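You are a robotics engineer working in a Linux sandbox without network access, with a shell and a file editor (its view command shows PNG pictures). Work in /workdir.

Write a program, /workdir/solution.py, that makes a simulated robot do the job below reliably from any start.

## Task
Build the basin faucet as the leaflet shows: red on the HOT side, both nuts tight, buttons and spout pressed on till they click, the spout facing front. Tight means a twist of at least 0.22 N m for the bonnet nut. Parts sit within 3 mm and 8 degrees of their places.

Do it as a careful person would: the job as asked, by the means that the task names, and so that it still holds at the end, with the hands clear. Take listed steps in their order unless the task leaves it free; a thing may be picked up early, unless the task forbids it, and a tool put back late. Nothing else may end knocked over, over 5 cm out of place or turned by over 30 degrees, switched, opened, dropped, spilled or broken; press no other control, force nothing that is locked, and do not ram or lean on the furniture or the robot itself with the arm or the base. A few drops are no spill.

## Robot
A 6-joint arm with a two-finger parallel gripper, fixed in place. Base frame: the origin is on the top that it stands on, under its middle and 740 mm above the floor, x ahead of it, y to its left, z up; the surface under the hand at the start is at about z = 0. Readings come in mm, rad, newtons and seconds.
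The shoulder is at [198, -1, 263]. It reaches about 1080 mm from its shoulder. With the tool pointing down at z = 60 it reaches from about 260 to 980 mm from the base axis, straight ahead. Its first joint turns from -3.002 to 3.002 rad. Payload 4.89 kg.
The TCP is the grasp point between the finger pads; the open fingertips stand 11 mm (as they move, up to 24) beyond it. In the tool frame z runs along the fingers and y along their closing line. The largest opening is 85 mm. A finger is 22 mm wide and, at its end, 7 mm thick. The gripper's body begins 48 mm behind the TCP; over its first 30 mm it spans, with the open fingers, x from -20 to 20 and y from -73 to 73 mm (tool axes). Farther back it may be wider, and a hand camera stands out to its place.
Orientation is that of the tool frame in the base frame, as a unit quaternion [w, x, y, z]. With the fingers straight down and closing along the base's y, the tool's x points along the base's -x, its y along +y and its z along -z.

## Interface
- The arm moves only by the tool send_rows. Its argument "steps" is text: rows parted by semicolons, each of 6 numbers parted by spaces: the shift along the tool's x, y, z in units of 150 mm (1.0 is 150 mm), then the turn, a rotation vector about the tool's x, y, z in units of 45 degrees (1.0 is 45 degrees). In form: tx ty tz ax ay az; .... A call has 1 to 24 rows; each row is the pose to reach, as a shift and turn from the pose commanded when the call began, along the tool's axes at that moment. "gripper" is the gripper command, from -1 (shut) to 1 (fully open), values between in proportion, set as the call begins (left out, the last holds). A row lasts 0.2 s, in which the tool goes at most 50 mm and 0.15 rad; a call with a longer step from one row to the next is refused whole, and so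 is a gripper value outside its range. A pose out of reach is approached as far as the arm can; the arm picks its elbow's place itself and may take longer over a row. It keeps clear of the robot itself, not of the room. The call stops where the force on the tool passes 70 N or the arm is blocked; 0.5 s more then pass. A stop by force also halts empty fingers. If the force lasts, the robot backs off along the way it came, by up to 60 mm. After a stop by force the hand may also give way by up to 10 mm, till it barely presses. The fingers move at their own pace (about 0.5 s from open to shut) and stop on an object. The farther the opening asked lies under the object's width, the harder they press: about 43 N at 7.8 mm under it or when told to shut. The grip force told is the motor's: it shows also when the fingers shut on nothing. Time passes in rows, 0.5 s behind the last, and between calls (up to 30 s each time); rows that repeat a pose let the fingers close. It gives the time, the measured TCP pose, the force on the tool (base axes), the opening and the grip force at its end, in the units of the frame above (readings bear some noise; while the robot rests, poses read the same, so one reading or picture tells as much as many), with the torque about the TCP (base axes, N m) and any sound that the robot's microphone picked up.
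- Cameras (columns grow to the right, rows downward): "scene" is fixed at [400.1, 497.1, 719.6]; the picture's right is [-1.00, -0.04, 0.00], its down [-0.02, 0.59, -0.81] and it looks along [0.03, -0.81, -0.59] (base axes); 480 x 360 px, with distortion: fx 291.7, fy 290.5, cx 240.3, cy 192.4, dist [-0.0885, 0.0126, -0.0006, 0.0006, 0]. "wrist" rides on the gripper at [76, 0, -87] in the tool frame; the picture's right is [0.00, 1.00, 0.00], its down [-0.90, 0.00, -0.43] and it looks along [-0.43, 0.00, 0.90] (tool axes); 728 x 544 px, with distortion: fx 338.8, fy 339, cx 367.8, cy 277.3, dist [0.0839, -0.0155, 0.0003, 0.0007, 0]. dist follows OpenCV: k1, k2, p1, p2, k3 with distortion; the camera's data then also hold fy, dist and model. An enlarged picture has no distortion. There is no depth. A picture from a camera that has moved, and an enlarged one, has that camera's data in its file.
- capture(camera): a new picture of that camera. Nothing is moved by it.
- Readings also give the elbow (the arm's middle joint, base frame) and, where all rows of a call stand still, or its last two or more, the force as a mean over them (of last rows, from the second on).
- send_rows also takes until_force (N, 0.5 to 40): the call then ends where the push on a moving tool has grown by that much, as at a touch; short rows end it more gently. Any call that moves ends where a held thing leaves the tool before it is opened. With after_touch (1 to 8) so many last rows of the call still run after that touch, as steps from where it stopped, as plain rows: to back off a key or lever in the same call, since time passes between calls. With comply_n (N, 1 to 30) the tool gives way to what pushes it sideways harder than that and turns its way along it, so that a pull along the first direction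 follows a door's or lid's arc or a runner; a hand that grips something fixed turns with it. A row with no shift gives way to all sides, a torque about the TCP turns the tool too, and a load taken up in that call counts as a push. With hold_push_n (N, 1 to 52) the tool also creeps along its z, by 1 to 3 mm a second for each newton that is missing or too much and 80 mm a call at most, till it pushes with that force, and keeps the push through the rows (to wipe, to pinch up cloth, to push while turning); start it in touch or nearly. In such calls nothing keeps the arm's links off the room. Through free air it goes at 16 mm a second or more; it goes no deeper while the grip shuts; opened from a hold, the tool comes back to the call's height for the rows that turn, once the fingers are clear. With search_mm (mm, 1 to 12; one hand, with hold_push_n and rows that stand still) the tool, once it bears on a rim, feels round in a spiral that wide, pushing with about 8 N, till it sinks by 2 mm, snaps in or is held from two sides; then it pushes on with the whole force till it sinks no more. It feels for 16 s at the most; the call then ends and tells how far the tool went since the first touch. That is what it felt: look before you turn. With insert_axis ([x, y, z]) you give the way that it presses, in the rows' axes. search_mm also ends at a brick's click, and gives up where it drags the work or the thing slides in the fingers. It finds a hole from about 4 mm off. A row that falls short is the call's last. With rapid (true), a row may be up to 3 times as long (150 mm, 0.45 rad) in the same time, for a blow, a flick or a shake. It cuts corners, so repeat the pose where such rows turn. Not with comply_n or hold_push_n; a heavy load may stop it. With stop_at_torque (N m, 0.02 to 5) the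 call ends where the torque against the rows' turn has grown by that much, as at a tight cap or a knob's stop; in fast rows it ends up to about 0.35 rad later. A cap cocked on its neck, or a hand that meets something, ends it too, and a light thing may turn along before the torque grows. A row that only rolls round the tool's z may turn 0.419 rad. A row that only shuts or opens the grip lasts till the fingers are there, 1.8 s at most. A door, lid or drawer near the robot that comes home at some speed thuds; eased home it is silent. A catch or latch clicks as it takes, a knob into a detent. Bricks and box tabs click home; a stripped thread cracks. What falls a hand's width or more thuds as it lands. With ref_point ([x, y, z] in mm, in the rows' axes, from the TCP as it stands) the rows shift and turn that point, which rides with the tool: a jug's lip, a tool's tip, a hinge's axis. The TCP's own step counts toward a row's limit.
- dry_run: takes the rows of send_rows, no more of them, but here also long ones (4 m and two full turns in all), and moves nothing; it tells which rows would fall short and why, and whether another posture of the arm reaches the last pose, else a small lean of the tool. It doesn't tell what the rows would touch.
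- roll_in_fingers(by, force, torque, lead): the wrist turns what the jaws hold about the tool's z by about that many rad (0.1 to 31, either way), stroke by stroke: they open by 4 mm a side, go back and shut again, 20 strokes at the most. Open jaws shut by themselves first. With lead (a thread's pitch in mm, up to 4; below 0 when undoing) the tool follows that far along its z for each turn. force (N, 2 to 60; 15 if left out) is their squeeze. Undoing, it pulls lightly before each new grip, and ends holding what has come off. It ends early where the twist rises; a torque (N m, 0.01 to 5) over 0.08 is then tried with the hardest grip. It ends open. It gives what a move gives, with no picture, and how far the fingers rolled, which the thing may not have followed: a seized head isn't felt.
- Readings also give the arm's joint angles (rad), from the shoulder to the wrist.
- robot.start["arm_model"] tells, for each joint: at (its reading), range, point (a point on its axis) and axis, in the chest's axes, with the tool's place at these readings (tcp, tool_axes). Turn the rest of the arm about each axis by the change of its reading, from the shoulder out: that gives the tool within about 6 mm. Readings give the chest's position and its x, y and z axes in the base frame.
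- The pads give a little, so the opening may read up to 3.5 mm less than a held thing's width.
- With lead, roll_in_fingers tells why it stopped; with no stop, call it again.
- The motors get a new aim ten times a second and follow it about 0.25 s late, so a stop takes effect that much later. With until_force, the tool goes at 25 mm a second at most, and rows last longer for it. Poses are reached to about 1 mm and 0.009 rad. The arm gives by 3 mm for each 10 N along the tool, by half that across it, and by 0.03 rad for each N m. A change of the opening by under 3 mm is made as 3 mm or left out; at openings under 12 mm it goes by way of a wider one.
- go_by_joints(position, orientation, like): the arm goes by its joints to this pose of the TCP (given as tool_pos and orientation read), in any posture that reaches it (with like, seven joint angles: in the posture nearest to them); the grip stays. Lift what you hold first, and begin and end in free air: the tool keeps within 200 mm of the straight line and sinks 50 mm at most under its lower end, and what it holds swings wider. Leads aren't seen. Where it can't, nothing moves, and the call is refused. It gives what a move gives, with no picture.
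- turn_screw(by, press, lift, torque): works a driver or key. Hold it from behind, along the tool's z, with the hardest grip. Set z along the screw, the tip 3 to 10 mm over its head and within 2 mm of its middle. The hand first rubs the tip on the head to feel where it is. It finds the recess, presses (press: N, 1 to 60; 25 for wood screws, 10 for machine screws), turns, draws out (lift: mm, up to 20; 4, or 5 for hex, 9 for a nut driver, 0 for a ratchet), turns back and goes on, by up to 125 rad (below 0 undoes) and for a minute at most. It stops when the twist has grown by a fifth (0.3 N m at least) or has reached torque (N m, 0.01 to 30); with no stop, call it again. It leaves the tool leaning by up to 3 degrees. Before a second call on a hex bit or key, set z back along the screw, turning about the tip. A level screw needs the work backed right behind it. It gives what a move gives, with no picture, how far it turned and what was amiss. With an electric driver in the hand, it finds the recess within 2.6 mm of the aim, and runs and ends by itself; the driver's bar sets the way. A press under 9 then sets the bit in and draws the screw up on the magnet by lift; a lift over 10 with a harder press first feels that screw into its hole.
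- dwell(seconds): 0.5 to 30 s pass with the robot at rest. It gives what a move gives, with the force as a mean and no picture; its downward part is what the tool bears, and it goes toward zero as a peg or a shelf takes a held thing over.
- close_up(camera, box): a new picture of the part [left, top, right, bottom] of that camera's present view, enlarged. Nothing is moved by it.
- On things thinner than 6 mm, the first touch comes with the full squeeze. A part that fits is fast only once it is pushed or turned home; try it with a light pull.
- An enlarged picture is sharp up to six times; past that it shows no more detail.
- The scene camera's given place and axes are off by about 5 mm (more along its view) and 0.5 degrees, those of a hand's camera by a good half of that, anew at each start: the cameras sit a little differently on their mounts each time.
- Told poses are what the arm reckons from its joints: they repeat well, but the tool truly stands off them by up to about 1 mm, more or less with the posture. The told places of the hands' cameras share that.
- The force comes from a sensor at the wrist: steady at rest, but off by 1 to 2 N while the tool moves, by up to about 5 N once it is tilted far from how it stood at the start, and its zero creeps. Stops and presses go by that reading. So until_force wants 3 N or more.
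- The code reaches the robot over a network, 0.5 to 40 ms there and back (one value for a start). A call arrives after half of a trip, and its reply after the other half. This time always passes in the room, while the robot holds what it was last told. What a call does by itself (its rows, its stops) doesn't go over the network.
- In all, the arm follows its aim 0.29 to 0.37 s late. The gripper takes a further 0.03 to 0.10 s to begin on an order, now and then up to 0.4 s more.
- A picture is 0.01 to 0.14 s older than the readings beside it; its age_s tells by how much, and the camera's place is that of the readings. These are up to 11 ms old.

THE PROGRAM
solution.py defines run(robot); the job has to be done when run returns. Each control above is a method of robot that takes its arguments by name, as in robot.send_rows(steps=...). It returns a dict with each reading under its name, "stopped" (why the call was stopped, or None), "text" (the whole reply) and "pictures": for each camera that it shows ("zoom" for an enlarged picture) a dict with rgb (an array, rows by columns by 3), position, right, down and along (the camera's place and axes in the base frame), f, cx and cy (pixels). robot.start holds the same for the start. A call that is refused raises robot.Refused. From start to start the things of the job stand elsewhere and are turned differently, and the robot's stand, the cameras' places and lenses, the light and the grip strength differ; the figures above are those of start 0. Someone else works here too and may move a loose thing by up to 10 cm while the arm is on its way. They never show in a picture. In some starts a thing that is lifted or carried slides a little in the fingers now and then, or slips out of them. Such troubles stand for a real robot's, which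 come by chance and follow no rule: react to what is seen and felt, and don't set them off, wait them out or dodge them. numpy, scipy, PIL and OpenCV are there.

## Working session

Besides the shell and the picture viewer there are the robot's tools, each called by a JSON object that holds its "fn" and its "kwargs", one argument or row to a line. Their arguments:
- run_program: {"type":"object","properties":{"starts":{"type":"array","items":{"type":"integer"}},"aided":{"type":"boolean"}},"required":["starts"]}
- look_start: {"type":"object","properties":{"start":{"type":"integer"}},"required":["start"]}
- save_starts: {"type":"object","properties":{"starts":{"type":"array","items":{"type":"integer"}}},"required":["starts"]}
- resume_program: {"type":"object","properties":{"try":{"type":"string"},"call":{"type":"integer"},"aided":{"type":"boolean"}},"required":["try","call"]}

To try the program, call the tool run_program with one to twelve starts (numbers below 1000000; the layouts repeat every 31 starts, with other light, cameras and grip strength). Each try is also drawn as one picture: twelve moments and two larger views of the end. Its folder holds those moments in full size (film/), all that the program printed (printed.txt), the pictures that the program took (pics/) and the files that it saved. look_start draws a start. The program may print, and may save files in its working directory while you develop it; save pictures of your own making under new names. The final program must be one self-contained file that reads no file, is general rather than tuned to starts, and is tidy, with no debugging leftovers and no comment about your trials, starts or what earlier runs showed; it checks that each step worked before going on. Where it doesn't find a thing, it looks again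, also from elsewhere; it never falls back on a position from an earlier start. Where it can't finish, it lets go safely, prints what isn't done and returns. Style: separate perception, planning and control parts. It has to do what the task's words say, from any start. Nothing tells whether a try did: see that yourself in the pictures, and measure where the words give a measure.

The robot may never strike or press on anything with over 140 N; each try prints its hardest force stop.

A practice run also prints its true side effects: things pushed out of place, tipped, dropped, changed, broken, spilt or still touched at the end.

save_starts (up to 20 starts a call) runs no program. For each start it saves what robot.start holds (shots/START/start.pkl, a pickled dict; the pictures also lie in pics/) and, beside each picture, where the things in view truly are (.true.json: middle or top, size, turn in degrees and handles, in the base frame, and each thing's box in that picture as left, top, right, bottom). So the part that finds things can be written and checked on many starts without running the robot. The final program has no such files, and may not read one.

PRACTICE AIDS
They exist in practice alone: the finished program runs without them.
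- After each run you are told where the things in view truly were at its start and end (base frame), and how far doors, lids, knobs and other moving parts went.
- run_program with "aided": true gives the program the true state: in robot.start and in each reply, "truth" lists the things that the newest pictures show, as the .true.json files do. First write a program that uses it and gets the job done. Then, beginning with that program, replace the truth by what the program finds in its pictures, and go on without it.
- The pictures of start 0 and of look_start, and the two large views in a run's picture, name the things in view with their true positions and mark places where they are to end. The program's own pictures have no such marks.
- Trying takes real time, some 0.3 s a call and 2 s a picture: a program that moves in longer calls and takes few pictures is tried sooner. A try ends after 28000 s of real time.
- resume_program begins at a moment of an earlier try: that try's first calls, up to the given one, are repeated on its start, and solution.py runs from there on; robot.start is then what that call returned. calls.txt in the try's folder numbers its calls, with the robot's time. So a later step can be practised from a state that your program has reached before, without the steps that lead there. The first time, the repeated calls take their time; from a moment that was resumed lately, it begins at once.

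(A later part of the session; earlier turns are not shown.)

```bash
cd /workdir && cat src/30_overhead.py src/40_parts.py src/45_bench.py
```

```text
# =====================================================================================================================
# Perception: finding the large things by their colours
# =====================================================================================================================

# Each pattern lists places on or round a thing and the material to be seen there; "-" asks for anything else.
BODY_PATTERN = (
    ("wood", np.vstack([lattice(np.arange(-95, 96, 19), [-45, 38, 45], [28]), lattice([-97, -89, 89, 97], [-30, 0, 30], [28])])),
    ("-wood", lattice([-73, -28, -16, 16, 28], [-18, -8, 8, 18], [PLATE_TOP])),
    ("-table", lattice(np.arange(-72, 73, 24), [-16, 0, 16], [PLATE_TOP])),
    ("table", np.vstack([lattice(np.arange(-90, 91, 30), [-72, 72], [10]), lattice([-128, 128], [-45, -28, 28, 45], [10])])),
)
BOSS_PATTERN = (("brass", np.array([x * X + 11.5 * level(a) + (BOSS_TOP - 2) * Z
                                    for x in BOSS_X.values() for a in np.arange(10) * np.pi / 5])),)
RACK_PATTERN = (
    ("wood", lattice(np.arange(-99, 100, 11), [-21, 21], [RACK_TOP])),
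    ("wood", lattice([-99, -52, 0, 52, 99], [-12, 0, 12], [RACK_TOP])),
    ("-wood", lattice(np.arange(-90, 91, 15), [-41, 41], [10])),
    ("-wood", lattice([-118, 118], [-18, 0, 18], [10])),
)
LEAFLET_HALF, LEAFLET_HEIGHT, LEAFLET_LEAN, LEAFLET_DEPTH = 210.0, 265.0, 128.0, 193.0


def on_leaflet(xs, shares):
    """Points of the leaflet's face; its frame lies in the middle of the foot of that face, with y to the back."""
    return np.array([(x, share * LEAFLET_LEAN, share * LEAFLET_HEIGHT) for x in xs for share in shares])


LEAFLET_PATTERN = (
    ("white", on_leaflet(np.arange(-200, 201, 20), [0.03, 0.08])),
    ("table", lattice(np.arange(-200, 201, 20), [-9, -20], [0])),
    ("white", on_leaflet([-203, -195], [0.03, 0.08, 0.14])),
    ("white", on_leaflet([195, 203], [0.03, 0.08, 0.14])),
    ("table", on_leaflet([-232, -220], [0.0, 0.03, 0.06])),
    ("table", on_leaflet([220, 232], [0.0, 0.03, 0.06])),
)


class Overhead:
    """Several views merged into maps of the materials on level planes."""

    def __init__(self, views, middle, radius, cell):
        self.views, self.cell = views, cell
        self.axis = np.arange(-radius, radius + 1, cell)
        self.cells = lattice(middle[0] + self.axis, middle[1] + self.axis, [0]).reshape(len(self.axis), -1, 3)
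        self.layers = {}

    def layer(self, material, height):
        if material.startswith("-"):
            return 1 - self.layer(material[1:], height)
        if (material, height) not in self.layers:
            total, weight = 0.02 * 0.4, 0.02
            for view in self.views:
                points = self.cells + height * Z
                pixels = view.project(points)
                trust = sample(view.clear, pixels, cv2.BORDER_CONSTANT) * unit(view.eye - points)[..., 2] ** 4
                total, weight = total + trust * sample(view.materials[material], pixels), weight + trust
            self.layers[material, height] = (total / weight).astype(np.float32)
        return self.layers[material, height]

    def find(self, pattern, headings, allowed, count=1):
        """The best places of a pattern among the allowed cells, as pairs of score and pose."""
        places = np.argwhere(allowed)
        if not len(places):
            return []
        scores = np.ones((len(headings), len(places)), np.float32)
        for row, angle in zip(scores, headings):
            for material, points in pattern:
                steps = (carry(rigid(turn=angle * Z), points)[:, :2] / self.cell).round().astype(int)
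                seen = 0
                for step, height in zip(steps, points[:, 2]):
                    i, j = np.clip(places + step, 0, len(self.axis) - 1).T
                    seen = seen + self.layer(material, round(height))[i, j]
                row *= seen / len(points)
        found, best = [], scores.max(0)
        while len(found) < count and best.max() > 0:
            place = best.argmax()
            found.append((best[place] ** (1 / len(pattern)),
                          rigid(self.cells[tuple(places[place])], headings[scores[:, place].argmax()] * Z)))
            best[np.linalg.norm(places - places[place], axis=1) * self.cell < 120] = 0
        return found

    def near(self, material, height, radius, share):
        """The cells round which at least this share is of the material."""
        size = int(2 * radius / self.cell) | 1
        return cv2.blur(self.layer(material, height), (size, size)) > share


def body_guesses(views):
    """Where the faucet's body may stand, judged from afar; the likeliest first."""
    overhead = Overhead(views, (0, 0), 1100, 8)
    distance = np.linalg.norm(overhead.cells, axis=-1)
    allowed = overhead.near("table", 10, 170, 0.25) & (distance > 250) & (distance < 1000)
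    return [pose for _, pose in overhead.find(BODY_PATTERN, np.radians(np.arange(0, 180, 10)), allowed, 4)]


def find_body(view, near):
    """The body's rough pose from a view above it, with the red word on the HOT side; None if it isn't there."""
    overhead = Overhead([view], near, 400, 3)
    found = overhead.find(BODY_PATTERN + BOSS_PATTERN, np.radians(np.arange(0, 180, 3)),
                          overhead.near("wood", 28, 55, 0.2) & (overhead.layer("table", 50) < 0.5))
    if not found or found[0][0] < 0.6:
        return None

    def lettering(pose):
        hot, cold = (view.project(carry(pose, lattice(x + np.arange(-22, 23, 2), [-43, -39, -35], [28]))[None])
                     for x in BOSS_X.values())
        hot, cold = sample(view.colour, hot).mean((0, 1)), sample(view.colour, cold).mean((0, 1))
        return hot[0] - cold[0] + cold[1] - hot[1]

    return max((found[0][1] @ rigid(turn=angle * Z) for angle in (0, np.pi)), key=lettering)




def find_leaflet(views, body):
    overhead = Overhead(views, carry(body, 250 * Y), 600, 6)
    behind = carry(inverse(body), overhead.cells)[..., 1] > 60
    allowed = behind & overhead.near("table", 0, 15, 0.25) & overhead.near("white", 0, 15, 0.15)
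    found = overhead.find(LEAFLET_PATTERN, heading(body[:3, 0]) + np.radians(np.arange(-30, 31, 2)), allowed)
    return found[0][1] if found and found[0][0] > 0.6 else None


def find_rack(views, middle, radius, body):
    overhead = Overhead(views, middle, radius, 3)
    off_body = (np.abs(carry(inverse(body), overhead.cells))[..., :2] > (125, 70)).any(-1)
    found = overhead.find(RACK_PATTERN, np.radians(np.arange(0, 180, 3)), off_body & overhead.near("wood", RACK_TOP, 18, 0.6))
    if not found or found[0][0] < 0.7:
        return None
    fits = [refine(views, RACK, found[0][1] @ rigid((0, aside, 0), angle * Z), (4, 4, 0.01, 1e-4, 1e-4, 0.05), 4.0)
            for angle in (0, np.pi) for aside in (-5, 0, 5)]
    return max(fits, key=lambda fit: fit[0])[1]


# =====================================================================================================================
# Perception: finding the parts
# =====================================================================================================================

SIGNATURES = {"red cartridge": ("red",), "blue cartridge": ("blue",), "red button": ("red",), "blue button": ("blue",),
              "nut": ("brass",), "cover": ("white",), "handle": ("white",), "seal": ("rubber",)}
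SURE_SCORE, LEAST_SCORE = 0.6, 0.35


@dataclass(eq=False)
class Part:
    kind: str
    pose: np.ndarray
    score: float = 1.0

    @property
    def shape(self):
        return SHAPES[self.kind]

    @property
    def middle(self):
        return carry(self.pose, self.shape.middle)

    @property
    def hull(self):
        return carry(self.pose, self.shape.hull)

    @property
    def lean(self):
        return angle_between(self.pose[:3, 2], Z)


@cache
def resting_poses(kind, upright):
    """The poses in which a part can rest at the origin of a level surface: standing, or else in any other way."""
    turns = np.radians(np.arange(0, 90, 10)) if kind == "handle" else [0.0]
    if upright:
        return [rigid(turn=angle * Z) for angle in turns]
    poses = []
    for lean in np.radians(TOPPLED_LEANS[kind]):
        pose = rigid(turn=lean * Y)
        pose = shifted(pose, -carry(pose, SHAPES[kind].skin[0])[:, 2].min() * Z)
        poses += [rigid(turn=angle * Z) @ pose for angle in (np.radians(np.arange(0, 360, 15)) if lean < 3 else turns)]
    return poses


def spots_of(view, material):
    """Pixels in the middle of small patches of a material."""
    patch = cv2.GaussianBlur(view.materials[material] * (1 - view.materials["table"]) * view.clear, (0, 0), 1.0)
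    mask = cv2.morphologyEx((patch > 0.35).astype(np.uint8), cv2.MORPH_CLOSE, np.ones((5, 5), np.uint8))
    count, labels, stats, middles = cv2.connectedComponentsWithStats(mask)
    spots = []
    for label in range(1, count):
        scale = view.scale_at(view.on_level(middles[label], 10)[0])
        if stats[label, cv2.CC_STAT_AREA] > max(12, 30 * scale ** 2) and stats[label, 2:4].max() < 140 * scale:
            pixels = np.argwhere(labels == label)[:, ::-1].astype(np.float32)
            pieces = int(np.ceil(stats[label, 2:4].max() / (70 * scale)))
            spots += list(cv2.kmeans(pixels, pieces, None, (cv2.TERM_CRITERIA_MAX_ITER, 10, 0), 1, cv2.KMEANS_PP_CENTERS)[2])
    return spots


def best_part(view, pixel, kinds, floor=0.0, reach=16.0):
    """The part that explains the picture best round this pixel."""
    point = view.on_level(pixel, floor + 15)[0]
    window = view.window(point, 62 + reach, np.clip(1.4 * view.scale_at(point), 1.2, 2.0))
    found = []
    for upright in (True, False):
        for kind in kinds:
            shape, rough = SHAPES[kind], []
            for pose in resting_poses(kind, upright):
                middle = carry(pose, shape.middle)
                start = shifted(pose, view.on_level(pixel, floor + middle[2])[0] - middle)
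                rough.append(slide(window, shape, start, reach, floor == 0))
            for _, pose in sorted(rough, key=lambda fit: -fit[0])[:2]:
                pose = refine([window], shape, pose, (2, 2, 0.01, 1e-4, 1e-4, 0.1), 2.5)[1]
                score = slide(window, shape, pose, 0.5, floor == 0)[0]
                found.append(Part(kind, pose, score if upright else 0.9 * score))
        if max(part.score for part in found) > SURE_SCORE:
            break
    return max(found, key=lambda part: part.score)


def distinct(parts):
    """Drops the parts that would lie inside a likelier one."""
    kept = []
    for part in sorted(parts, key=lambda part: -part.score):
        if all(np.linalg.norm((part.middle - other.middle)[:2]) > 17 for other in kept):
            kept.append(part)
    return kept


def parts_in(view, inside):
    """The small parts on the table that a view shows at places which pass this test."""
    found = []
    for material in ("red", "blue", "white", "brass", "rubber"):
        kinds = [kind for kind, signature in SIGNATURES.items() if material in signature]
        for pixel in spots_of(view, material):
            if inside(view.on_level(pixel, 10)[0]) and not any(covers(view, part, pixel) for part in found):
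                part = best_part(view, pixel, kinds)
                if part.score > LEAST_SCORE:
                    found.append(part)
    return distinct(found)


def covers(view, part, pixel):
    hull = cv2.convexHull(view.project(carry(part.pose, part.shape.skin[0][::5])).astype(np.float32))
    return part.score > 0.45 and cv2.pointPolygonTest(hull, tuple(map(float, pixel)), True) > -2


def has_gone(view, part):
    """Whether the view shows bare table where the part was."""
    points = carry(part.pose, part.shape.face(carry(inverse(part.pose), view.eye))[0])
    points = points[view.shows(points)]
    return len(points) > 60 and sample(view.materials["table"], view.project(points[None])).mean() > 0.75


def part_on_rack(views, kind, rack):
    """The spout or the rod at its place on the rack, turned and leaning as the views show it."""
    shape, pose = SHAPES[kind], rack @ rigid(RACKED[kind])
    views = [view for view in views if view.shows(carry(pose, shape.hull)).mean() > 0.3]
    if kind == "spout":
        windows = [view.window(carry(pose, 90 * Z), 130, 1.2) for view in views]
        pose = max((pose @ rigid(turn=angle * Z) @ rigid(turn=0.04 * Y) for angle in np.radians(np.arange(0, 360, 6))),
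                   key=lambda pose: sum(slide(window, shape, pose, 3)[0] for window in windows))
    score = 0.0
    for reach in (5, 2) if views else ():
        score, pose = refine(views, shape, pose, (2, 2, 0.3, 0.05, 0.05, 0.1 if kind == "spout" else 1e-4), reach, pose)
    return Part(kind, pose, score)


def spin_spread(part):
    """How freely a fit may turn a part about the vertical; a round one that stands shows no such turn."""
    return 0.1 if part.kind in ("handle", "spout") or 0.5 < part.lean < 2.6 else 1e-4


def pinpoint(view, part):
    """The part as a close view shows it, shifted on its level from where it is expected."""
    rough = slide(view.window(part.middle, part.shape.radius + 12, 2.5), part.shape, part.pose, 5)[1]
    score, pose = refine([view], part.shape, rough, (2, 2, 0.01, 1e-4, 1e-4, spin_spread(part) / 3))
    return Part(part.kind, pose, score)


def fit_freely(views, part):
    """The part as close views from several sides show it, however it leans."""
    fits = []
    for reaches in ((2,), (5, 2), (9, 5, 2)):
        pose = part.pose
        for reach in reaches:
            score, pose = refine(views, part.shape, pose, (3, 3, 2, 0.08, 0.08, spin_spread(part)), reach)
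        fits.append(Part(part.kind, pose, score))
    return max(fits, key=lambda fit: fit.score)


def fit_in_hand(view, part, tool):
    """A held part as a close view shows it, if it has only settled between the pads."""
    swing = 0.02 if part.shape.radius > 33 else 0.004
    score, pose = refine([view], part.shape, part.pose, (1.5, 0.7, 0.05, 0.003, swing, spin_spread(part) / 10), 1.5,
                         tool @ rigid(15 * Z))
    return Part(part.kind, pose, score)


def fit_slipped(view, part, tool):
    """A held part as a close view shows it, if it may have slid down or swung between the pads."""
    pads = tool @ rigid(15 * Z)
    window = view.window(part.middle, part.shape.radius + 20, 3.0)
    rough = [slide(window, part.shape, shifted(pads @ rigid(turn=swing * Y) @ inverse(pads) @ part.pose, -sink * Z), 3)
             for sink in (0, 2, 4, 7, 10, 14) for swing in (0, 0.1, -0.1, 0.22, -0.22, 0.36, -0.36)]
    fits = [refine([view], part.shape, pose, (1.0, 0.7, 1.5, 0.005, 0.06, spin_spread(part) / 10), 1.5, pads)
            for _, pose in sorted(rough, key=lambda fit: -fit[0])[:4]]
    score, pose = max(fits, key=lambda fit: fit[0])
    return Part(part.kind, pose, score)


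def part_on_axis(view, kind, poses, most_rise):
    """A part that stands at one of these poses, or up to so far above it."""
    shape = SHAPES[kind]
    window = view.window(carry(poses[0], shape.middle + most_rise / 2 * Z), shape.radius + most_rise / 2 + 6, 3.0)
    rough = [slide(window, shape, shifted(pose, rise * Z), 1) for pose in poses for rise in np.arange(0, most_rise + 1, 2)]
    likelihood, pose = max(rough, key=lambda fit: fit[0])
    part = Part(kind, pose)
    lean = 0.03 if kind in RACKED else 0.005
    score, pose = refine([view], shape, pose, (0.15, 0.15, 2, lean, lean, spin_spread(part)), 1.5, pose)
    return Part(kind, pose, np.sqrt(likelihood * score))


# =====================================================================================================================
# Perception: what stands where
# =====================================================================================================================

WOOD_BLOCK = ((-105, -50, 0), (105, 50, 28))
BODY_BLOCKS = (WOOD_BLOCK, ((-80, -27, 28), (80, 27, PLATE_TOP)), ((-121, -12, 0), (121, 12, 4)),
               ((-5, 13, PLATE_TOP), (5, 23, GUIDE_TOP)))
RACK_BLOCK = ((-105, -27.5, 0), (105, 27.5, RACK_TOP))
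ROBOT_PLATE = ((-150, -217, 0), (153, 147, 94))
TABLE = np.array([(-640, -330, 0), (640, 455, 0)])  # in the body's frame; a wall rises from its back edge


def block_skin(block, spacing):
    """Points on the top and the sides of a block."""
    low, high = np.array(block, float)
    points = lattice(*(np.linspace(a, b, int((b - a) / spacing) + 2) for a, b in zip(low, high)))
    return points[(points[:, :2] == low[:2]).any(1) | (points == high).any(1)]


def leaflet_skin():
    face = on_leaflet(np.linspace(-LEAFLET_HALF, LEAFLET_HALF, 36), np.linspace(0, 1, 25))
    back = face * [1, 1 - LEAFLET_DEPTH / LEAFLET_LEAN, 1] + LEAFLET_DEPTH * Y
    return np.vstack([face, back])


class Bench:
    """The large things, the loose parts and the parts that are built in."""

    def __init__(self, body):
        self.body, self.leaflet, self.rack = body, None, None
        self.loose, self.fitted = [], []

    def blocks(self):
        placed = [(self.body, block) for block in BODY_BLOCKS] + [(self.rack, RACK_BLOCK)]
        return [(pose, block) for pose, block in placed if pose is not None]

    def obstacles(self, without=None):
        """Points on everything that the hand must keep clear of, but for the table."""
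        (left, _, _), (right, back, _) = TABLE
        clouds = [carry(pose, block_skin(block, 6)) for pose, block in self.blocks()]
        clouds += [carry(self.body, BODY.hull), block_skin(ROBOT_PLATE, 12),
                   carry(self.body, lattice(np.arange(left, right, 25), [back], np.arange(0, 700, 25)))]
        clouds += [part.hull for part in self.loose + self.fitted if part is not without]
        if self.leaflet is not None:
            clouds.append(carry(self.leaflet, leaflet_skin()))
        return np.vstack(clouds)

    def on_table(self, point):
        local = carry(inverse(self.body), point)[:2]
        return bool((local > TABLE[0, :2]).all() and (local < TABLE[1, :2]).all())

    def blank_out(self, view):
        """Marks all that is neither table nor a small loose part as not showing the work."""
        for pose, block in self.blocks() + [(np.eye(4), ROBOT_PLATE)]:
            view.cover(carry(pose, block_skin(block, 30)), 1)
        for part in self.fitted + [part for part in self.loose if part.kind in RACKED]:
            view.speckle(part.hull, 4)
        view.speckle(carry(self.body, BODY.hull), 4)
        if self.leaflet is not None:
            view.cover(carry(self.leaflet, leaflet_skin()), 4)

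    def update(self, view, middle, radius):
        """Takes in what a view shows of the small parts on the table round a place."""
        def inside(point):
            return (self.on_table(point) and np.linalg.norm((point - middle)[:2]) < radius
                    and angle_between(view.eye - point, Z) < 0.95)

        view = view.copy()
        self.blank_out(view)
        for part in self.loose:
            part.score *= 0.9
        self.loose = distinct([part for part in self.loose if not has_gone(view, part)] + parts_in(view, inside))

    def update_rack(self, views, middle, radius):
        """Finds the rack, and the spout and the rod as far as they are still to be fitted."""
        rack = find_rack(views, middle, radius, self.body)
        if rack is not None:
            self.rack = rack
            wanted = [kind for kind in RACKED if all(part.kind != kind for part in self.fitted)]
            self.loose = [part for part in self.loose if part.kind not in RACKED]
            self.loose += [part_on_rack(views, kind, rack) for kind in wanted]

    def candidates(self, kind):
        return sorted((part for part in self.loose if part.kind == kind), key=lambda part: -part.score)

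    def forget(self, part):
        self.loose = [other for other in self.loose if other is not part]
```

```bash
cd /workdir && cat src/50_kinematics.py src/55_planning.py
```

```text
# =====================================================================================================================
# Planning: what the arm can reach
# =====================================================================================================================


class Kinematics:
    """Closed-form inverse kinematics of the arm in its elbow-up posture."""

    def __init__(self, start):
        model = start["arm_model"]
        points = np.array(model["point"]) + start["chest position"]
        side = np.array(model["axis"][1])
        outward = -np.array(model["axis"][5])
        in_plane = points - np.outer(points @ side, side)
        self.shoulder = points[0]
        self.upper_arm = np.linalg.norm(in_plane[3] - in_plane[1])
        self.forearm = np.linalg.norm(in_plane[4] - in_plane[3])
        self.aside = (points[6] - points[0]) @ side
        self.wrist = (points[6] - points[5]) @ outward
        self.tool = np.linalg.norm(np.array(model["tcp"]) + start["chest position"] - points[5] - self.wrist * outward)
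        self.most_roll = model["range"][6][1] - 0.08

    def _axes(self, position, z_axis):
        """The wrist's middle, the arm's heading, its sideways axis and the axis of its fifth joint."""
        middle = position - self.tool * z_axis
        out = middle - self.shoulder
        bearing = heading(out) - np.arcsin(min(1.0, self.aside / max(np.hypot(*out[:2]), 1.0)))
        side = level(bearing + np.pi / 2)
        return middle, level(bearing), side, unit(np.cross(z_axis, side))

    def roll(self, tool):
        """The last joint's angle at this pose."""
        fifth = self._axes(tool[:3, 3], tool[:3, 2])[3]
        return float(np.arctan2(fifth @ tool[:3, 1], -fifth @ tool[:3, 0]))

    def pose(self, position, z_axis, roll):
        position, z_axis = np.asarray(position, float), unit(z_axis)
        return frame(-self._axes(position, z_axis)[3], z_axis, position) @ rigid(turn=roll * Z)

    def links(self, tool):
        """The elbow, the forearm's end and the wrist's two joints, and the span from the shoulder to the wrist."""
        middle, ahead, side, fifth = self._axes(tool[:3, 3], tool[:3, 2])
        joint = middle - self.wrist * fifth
        out, up = (joint - self.shoulder) @ ahead, joint[2] - self.shoulder[2]
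        span = np.hypot(out, up)
        bend = np.arccos(np.clip((span ** 2 + self.upper_arm ** 2 - self.forearm ** 2) / (2 * span * self.upper_arm), -1, 1))
        lean = np.arctan2(out, up) - bend
        elbow = self.shoulder + self.upper_arm * (np.sin(lean) * ahead + np.cos(lean) * Z)
        return np.array([elbow, joint - self.aside * side, joint, middle]), span

    def spare(self, tool):
        """How far the arm could still fold up and how far it could still stretch."""
        points, span = self.links(tool)
        return min(span - 155, np.hypot(*(points[3] - self.shoulder)[:2]) - 222), self.upper_arm + self.forearm - 10 - span

    def reaches(self, tool):
        side = self._axes(tool[:3, 3], tool[:3, 2])[2]
        return min(self.spare(tool)) > 0 and abs(side @ tool[:3, 2]) < 0.93 and abs(self.roll(tool)) < self.most_roll

    def within_reach(self, tool):
        """The nearest pose on the same bearing that the arm reaches."""
        out = unit((tool[:3, 3] - self.shoulder) * [1, 1, 0])
        for _ in range(100):
            fold, stretch = self.spare(tool)
            if min(fold, stretch) > 2:
                break
            tool = shifted(tool, (6 if fold < stretch else -6) * out)
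        return self.pose(tool[:3, 3], tool[:3, 2], np.clip(self.roll(tool), 0.01 - self.most_roll, self.most_roll - 0.01))

    def sweep(self, start, end, step=40.0, turn=0.12):
        """Poses from start to end that go round the arm's own column and keep the last joint in its range."""
        first, last = ((pose[:3, 3] - self.shoulder) for pose in (start, end))
        swing = wrap(heading(last) - heading(first))
        rolls = self.roll(start), self.roll(end)
        fine = []
        for share in np.linspace(0, 1, 61):
            radius = (1 - share) * np.hypot(*first[:2]) + share * np.hypot(*last[:2])
            height = (1 - share) * first[2] + share * last[2]
            fine.append(self.pose(self.shoulder + radius * level(heading(first) + share * swing) + height * Z,
                                  (1 - share) * start[:3, 2] + share * end[:3, 2], (1 - share) * rolls[0] + share * rolls[1]))
        return paced(fine, step, turn)


def paced(poses, step, turn):
    """Evenly spaced poses along a way, without its first one, each at most one step and one turn from the last."""
    strides = [max(np.linalg.norm(b[:3, 3] - a[:3, 3]) / step, np.linalg.norm(turn_of(inverse(a) @ b)) / turn, 1e-9)
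               for a, b in zip(poses, poses[1:])]
    run = np.r_[0, np.cumsum(strides)]
    stops = np.interp(np.linspace(0, run[-1], int(np.ceil(run[-1])) + 1)[1:], run, np.arange(len(poses)))
    legs = np.minimum(stops.astype(int), len(poses) - 2)
    return [blend(poses[leg], poses[leg + 1], stop - leg) for leg, stop in zip(legs, stops)]


def pointing_down(position, facing):
    """The tool pose with the fingers straight down and the hand camera looking along this heading."""
    return frame(-level(facing), -Z, position)


# =====================================================================================================================
# Planning: keeping clear of things
# =====================================================================================================================

FINGER_ROOM, HAND_ROOM, LINK_ROOM, LINK_RADIUS = 8.0, 20.0, 40.0, 62.0
TOO_CROWDED = 50.0


class Space:
    """Tells how near the hand, its load and the arm's last links come to the obstacles and the table."""

    def __init__(self, points, kinematics):
        self.points, self.kinematics = points, kinematics
        self.high, self.nearby = KDTree(points[points[:, 2] > 80]), {}

    def points_near(self, point):
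        cell = tuple((point / 40).round() * 40)
        if cell not in self.nearby:
            self.nearby[cell] = self.points[np.linalg.norm(self.points - cell, axis=1) < 230]
        return self.nearby[cell]

    def room(self, tool, opening, load=None):
        """For each piece, its distance from the nearest thing as a share of the distance that it should keep."""
        boxes = hand_boxes(opening)
        wanted = np.where(np.arange(len(boxes)) < FINGER_BOXES, FINGER_ROOM, HAND_ROOM)
        if load is not None:
            boxes, wanted = np.concatenate([boxes, [[load.hull.min(0), load.hull.max(0)]]]), np.r_[wanted, FINGER_ROOM]
        x, y, z = carry(inverse(tool), self.points_near(carry(tool, -30 * Z))).T.copy()
        apart = []
        for (low, high), far in zip(boxes, 1.5 * wanted):
            near = np.flatnonzero((z > low[2] - far) & (z < high[2] + far) & (y > low[1] - far) & (y < high[1] + far))
            outside = np.array([np.maximum(a - along[near], along[near] - b) for along, a, b in zip((x, y, z), low, high)])
            apart.append((np.linalg.norm(np.maximum(outside, 0), axis=0) + np.minimum(outside.max(0), 0)).min(initial=far)
                         if len(near) else far)
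        lowest = tool[2, 3] + (boxes * tool[2, :3]).min(1).sum(1)
        links = self.kinematics.links(tool)[0]
        along = np.linspace(links, [*links[1:], carry(tool, -170 * Z)], 6).reshape(-1, 3)
        arm = min(self.high.query(along, distance_upper_bound=130)[0].min(), along[:, 2].min()) - LINK_RADIUS
        return np.r_[np.minimum(apart, lowest) / wanted, arm / LINK_ROOM]

    def crowding(self, tools, opening):
        """A cost that is nil in the open and TOO_CROWDED or more where the hand touches or the arm can't reach."""
        if not all(self.kinematics.reaches(tool) for tool in tools):
            return np.inf
        room = np.min([self.room(tool, opening) for tool in tools], 0)
        return float((np.clip(1 - room, 0, None) ** 2).sum() + TOO_CROWDED * (room.min() < 0.1))

    def hides(self, point, eye):
        """Whether something stands in the way from the eye to a point."""
        return bool(cdist(np.linspace(point + 25 * unit(eye - point), eye, 30), self.points).min() < 7)

    def route(self, start, end, opening, load=None):
        """Poses from start to end: up, across at the lowest height that keeps well clear, and down."""
        kinematics, options = self.kinematics, []
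        if gap(start, end) < 12 and np.linalg.norm(turn_of(inverse(start) @ end)) < 0.12:
            return paced([start, end], 35, 0.12)
        for height in max(start[2, 3], end[2, 3]) + np.arange(0, 351, 25):
            first, last = (kinematics.within_reach(shifted(pose, (height - pose[2, 3]) * Z)) for pose in (start, end))
            across = [first] + kinematics.sweep(first, last, 20, 0.15)
            room = min(self.room(tool, opening, load).min() for tool in across)
            options.append((room - height / 1e3, [start] + across + [end]))
            if room > 1.2:
                break
        start, *across, end = max(options, key=lambda option: option[0])[1]
        legs = [start, across[0]], across, [across[-1], end]
        return [pose for leg in legs for pose in paced(leg, 40 if load is None else 30, 0.13)]


# =====================================================================================================================
# Planning: where the parts belong and how they are taken and set down
# =====================================================================================================================

ANY_SPIN = tuple(np.radians(np.arange(0, 360, 15)))
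QUARTERS = tuple(np.radians([0, 90, 180, 270]))
TILTS = np.radians([0, 12, 24, 36, 45, 54])
TILT_COST = 8.0
STEEP = 0.55  # the least downward share of the tool's axis
UPSIDE_DOWN = rigid(turn=np.pi * Y)


@dataclass(frozen=True)
class Seat:
    """A part's place in the body's frame, the turns that it may have there, the height that it is lowered from, and
    how far above its place the fingers let go of it."""
    name: str
    kind: str
    at: tuple
    spins: tuple = ANY_SPIN
    hover: float = 127.0
    rest: float = 0.0

    def poses(self, body, rise=0.0):
        return [body @ rigid(self.at + rise * Z, spin * Z) for spin in self.spins]


def on_both_sides(kind, height, **details):
    return [Seat(f"{kind.format(colour)} on the {side} side", kind.format(colour), (BOSS_X[colour], 0, height), **details)
            for colour, side in (("red", "HOT"), ("blue", "COLD"))]


LEAFLET_STEPS = (
    *on_both_sides("{} cartridge", 38, hover=82),
    *on_both_sides("nut", 57, rest=THREAD_LENGTH),
    *on_both_sides("cover", 50),
    *on_both_sides("handle", 84, spins=QUARTERS),
    *on_both_sides("{} button", 102, rest=1.5),
    Seat("spout seal", "seal", (*SPIGOT_AT, 50), rest=5),
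    Seat("spout", "spout", (*SPIGOT_AT, 59), spins=(-np.pi / 2,)),
    Seat("lift rod", "rod", (*GUIDE_AT, 28)),
)


@dataclass(frozen=True)
class Band:
    """Where the pads can take a part: the spot between them, the width there, and how far the tips reach past it."""
    spot: tuple
    width: float
    depth: float
    spins: tuple = ANY_SPIN
    drawback: float = 0.0
    most_tilt: float = np.pi


CARTRIDGE_BANDS = (Band((0, 0, 38), 17, 7), Band((0, 0, 62), 8, 9, drawback=3), Band((0, 0, 15), 18, 6, drawback=3))
BANDS = {
    "red cartridge": CARTRIDGE_BANDS,
    "blue cartridge": CARTRIDGE_BANDS,
    "nut": (Band((0, 0, 7), 36, 5),),
    "cover": (Band((0, 0, 13), 45, 9),),
    "handle": (Band((0, 0, 9.5), 37, 6.5, tuple(np.add(QUARTERS, np.pi / 4)), most_tilt=0.25),
               Band((0, 0, 9.5), 57, 6.5, QUARTERS, 3)),
    "red button": (Band((0, 0, 7), 18, 4),),
    "blue button": (Band((0, 0, 7), 18, 4),),
    "seal": (Band((0, 0, 5), 25, 2.8),),
    "spout": (Band((3, 0, 100), 16, 6.5, (0.0,)), Band((3, 0, 100), 16, 6.5, (np.pi,), 2),
              Band((0, 0, 80), 16, 6, (np.pi / 2, -np.pi / 2), 4)),
    "rod": (Band((0, 0, 109), 13, 14),),
}


@dataclass
class Grasp:
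    """A part as it sits in the tool's frame, its width there, whether it can be fitted from this grasp, and the
    opening with which the hand comes for it."""
    load: Part
    width: float
    cost: float
    can_fit: bool
    opening: float = MOST_OPENING

    def tool_for(self, pose):
        return pose @ inverse(self.load.pose)


@dataclass
class Placing:
    """Where a held part is to go, and the opening that lets go of it there."""
    pose: np.ndarray
    cost: float
    opening: float
    on_seat: bool = True


def grasps_of(part, tilt):
    """The grasps that lean so far from the part's axis, with level fingertips that stay above the ground."""
    ground = part.hull[:, 2].min()
    for band in BANDS[part.kind]:
        for spin, lean, aside in product(band.spins, {tilt, -tilt}, (0, 6, -6) if tilt else (0,)):
            pose = rigid(band.spot, spin * Z) @ rigid(turn=lean * Y) @ UPSIDE_DOWN
            rise_x, rise_y, rise_z, height = (part.pose @ pose)[2]
            if rise_z < -STEEP and abs(rise_y) < 0.2 and tilt <= band.most_tilt:
                spare = height - ground - 1.8 + aside * rise_x - 11 * abs(rise_x) - (band.width / 2 + 7) * abs(rise_y)
                depth = min(band.depth, spare / -rise_z)
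                if depth > 1:
                    held = inverse(pose @ rigid((aside, 0, depth - fingertip(band.width))))
                    cost = band.drawback + TILT_COST * tilt + 2 * (1 - depth / band.depth) + abs(aside) / 12
                    yield Grasp(Part(part.kind, held), band.width, cost, part.kind in RACKED or tilt == band.drawback == 0)


def standoff(tool, part, room=25.0):
    """The tool drawn back along its axis till the fingertips are so far clear of the part."""
    return tool @ rigid((0, 0, min(0.0, carry(inverse(tool), part.hull)[:, 2].min() - fingertip(10) - room)))


class Planner:
    """Chooses grasps and places among the things on the bench."""

    def __init__(self, bench, kinematics, tool, without=None):
        self.bench, self.kinematics, self.roll = bench, kinematics, kinematics.roll(tool)
        self.space = Space(bench.obstacles(without), kinematics)

    def awkwardness(self, tool, opening):
        return self.space.crowding([tool], opening) + 0.1 * abs(self.kinematics.roll(tool) - self.roll)

    def access(self, tool, part, width):
        """The cost of bringing the open hand round a part or away from it, and the best opening for that."""
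        outer = standoff(tool, part)
        way = [blend(tool, outer, share) for share in (0, 0.33, 0.67, 1)]
        own = Space(part.hull, self.kinematics)
        cost, opening = min(((self.space.crowding(way, width + 2 * margin) + 2 * (1 - margin / 9) ** 2, width + 2 * margin)
                             for margin in (9, 6, 4, 2.5)
                             if all(own.room(pose, width + 2 * margin).min() > 0.1 for pose in way)), default=(np.inf, 0))
        if cost < TOO_CROWDED:
            above = [self.kinematics.within_reach(shifted(pose, height * Z))
                     for pose in (tool, outer) for height in (30, 60, 100, 150)]
            cost += self.space.crowding(above, opening)
        return cost, opening

    def best_of(self, grasp, targets):
        tools = [(grasp.tool_for(target), target) for target in targets]
        options = [(self.awkwardness(tool, grasp.width), tool, target) for tool, target in tools if tool[2, 2] < -STEEP]
        placings = []
        for cost, tool, target in sorted(options, key=lambda option: option[0])[:6]:
            if cost < TOO_CROWDED:
                more, opening = self.access(tool, Part(grasp.load.kind, target), grasp.width)
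                placings.append(Placing(target, cost + more, opening))
        return min((placing for placing in placings if placing.cost < TOO_CROWDED), key=by_cost, default=None)

    def free_spot(self, near):
        spots = carry(self.bench.body, lattice(np.arange(-400, 401, 40), np.arange(-240, 161, 40), [0]))
        free = np.minimum(cdist(spots[:, :2], self.space.points[::3, :2]).min(1), 130)
        out = np.linalg.norm((spots - self.kinematics.shoulder)[:, :2], axis=1)
        return spots[np.argmax(4 * free - np.linalg.norm(spots - near, axis=1) - 5 * np.maximum(np.abs(out - 540) - 110, 0))]

    def on_table(self, grasp, near):
        """Where a held part can be set down to be taken anew: upright if the grasp allows it, else on its side."""
        spot, load = self.free_spot(near), grasp.load
        tips = carry(inverse(load.pose), np.vstack([box_corners(box) for box in hand_boxes(grasp.width)[:2]]))
        closing = unit(load.pose[1, :3] * [1, 1, 0])
        for leans in [(0,), (np.pi / 2, -np.pi / 2)][load.kind in RACKED:]:
            targets = []
            for lean in leans:
                pose = rigid(turn=lean * closing)
                lift = max(-carry(pose, load.shape.hull)[:, 2].min(), 1.8 - carry(pose, tips)[:, 2].min())
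                targets += [rigid(spot + lift * Z, spin * Z) @ pose for spin in ANY_SPIN]
            placing = self.best_of(grasp, targets)
            if placing is not None:
                return replace(placing, cost=placing.cost + 10 + 10 * leans[0], on_seat=False)
        return None

    def placing(self, grasp, seat, near):
        return grasp.can_fit and self.best_of(grasp, seat.poses(self.bench.body, seat.rest)) or self.on_table(grasp, near)

    def viewpoints(self, point, height):
        """Poses from which the hand camera sees a point from different sides, with the tool so high over it."""
        wanted = [self.kinematics.pose(point + height * Z, -Z, roll) for roll in (self.roll, *np.arange(-2.8, 2.81, 0.4))]
        options = []
        for tool in map(self.kinematics.within_reach, wanted):
            eye = carry(tool, CAMERA_AT)
            aslant = angle_between(point - eye, carry(tool, 70 * Z) - eye)
            options.append((self.awkwardness(tool, 60) + 3 * self.space.hides(point, eye) + 5 * max(0, aslant - 0.4), tool))
        chosen = []
        for cost, tool in sorted(options, key=lambda option: option[0]):
            if not chosen or cost < TOO_CROWDED and all(angle_between(tool[:3, 0], other[:3, 0]) > 0.9 for other in chosen):
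                chosen.append(tool)
        return chosen

    def upright_at(self, position, opening):
        """The handiest pose that points straight down at a place."""
        tools = [self.kinematics.pose(position, -Z, roll) for roll in (self.roll, *np.arange(-2.8, 2.81, 0.2))]
        return min(tools, key=lambda tool: self.awkwardness(tool, opening))

    def ways_to_take(self, part, tilt):
        options = [replace(grasp, cost=grasp.cost + self.awkwardness(grasp.tool_for(part.pose), grasp.width + 8))
                   for grasp in grasps_of(part, tilt)]
        usable = []
        for grasp in sorted((grasp for grasp in options if grasp.cost < 2 * TOO_CROWDED), key=by_cost)[:10]:
            tool = grasp.tool_for(part.pose)
            cost, opening = self.access(tool, part, grasp.width)
            cost += 2 * self.space.hides(part.middle, carry(standoff(tool, part), CAMERA_AT))
            if cost < TOO_CROWDED:
                usable.append(replace(grasp, cost=grasp.cost + cost, opening=opening))
        return sorted(usable, key=by_cost)

    def grasps(self, part, seat):
        """The grasps by which a part can be brought to its seat, or else to the table; the best first."""
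        plans = []
        for tilt in TILTS if part.lean < 2.2 else np.pi - TILTS[::-1]:
            if any(plan.cost < TILT_COST * tilt + 5 for plan in plans):
                break
            for grasp in self.ways_to_take(part, tilt)[:3]:
                placing = self.placing(grasp, seat, part.middle)
                if placing is not None:
                    plans.append(replace(grasp, cost=grasp.cost + placing.cost))
        return sorted(plans, key=by_cost)

    def wrench_arc(self, position, opening):
        """The last joint's angles between which the hand can swing freely while pointing down at a place."""
        rolls = np.arange(-2.8, 2.81, 0.1)
        costs = np.array([self.space.crowding([self.kinematics.pose(position, -Z, roll)], opening) for roll in rolls])
        arcs = [(costs[first:first + length + 1].max() - 0.25 * length, rolls[first], rolls[first + length])
                for length in range(5, 26) for first in range(len(rolls) - length)]
        return min(arcs)[1:]


def by_cost(option):
    return option.cost
```

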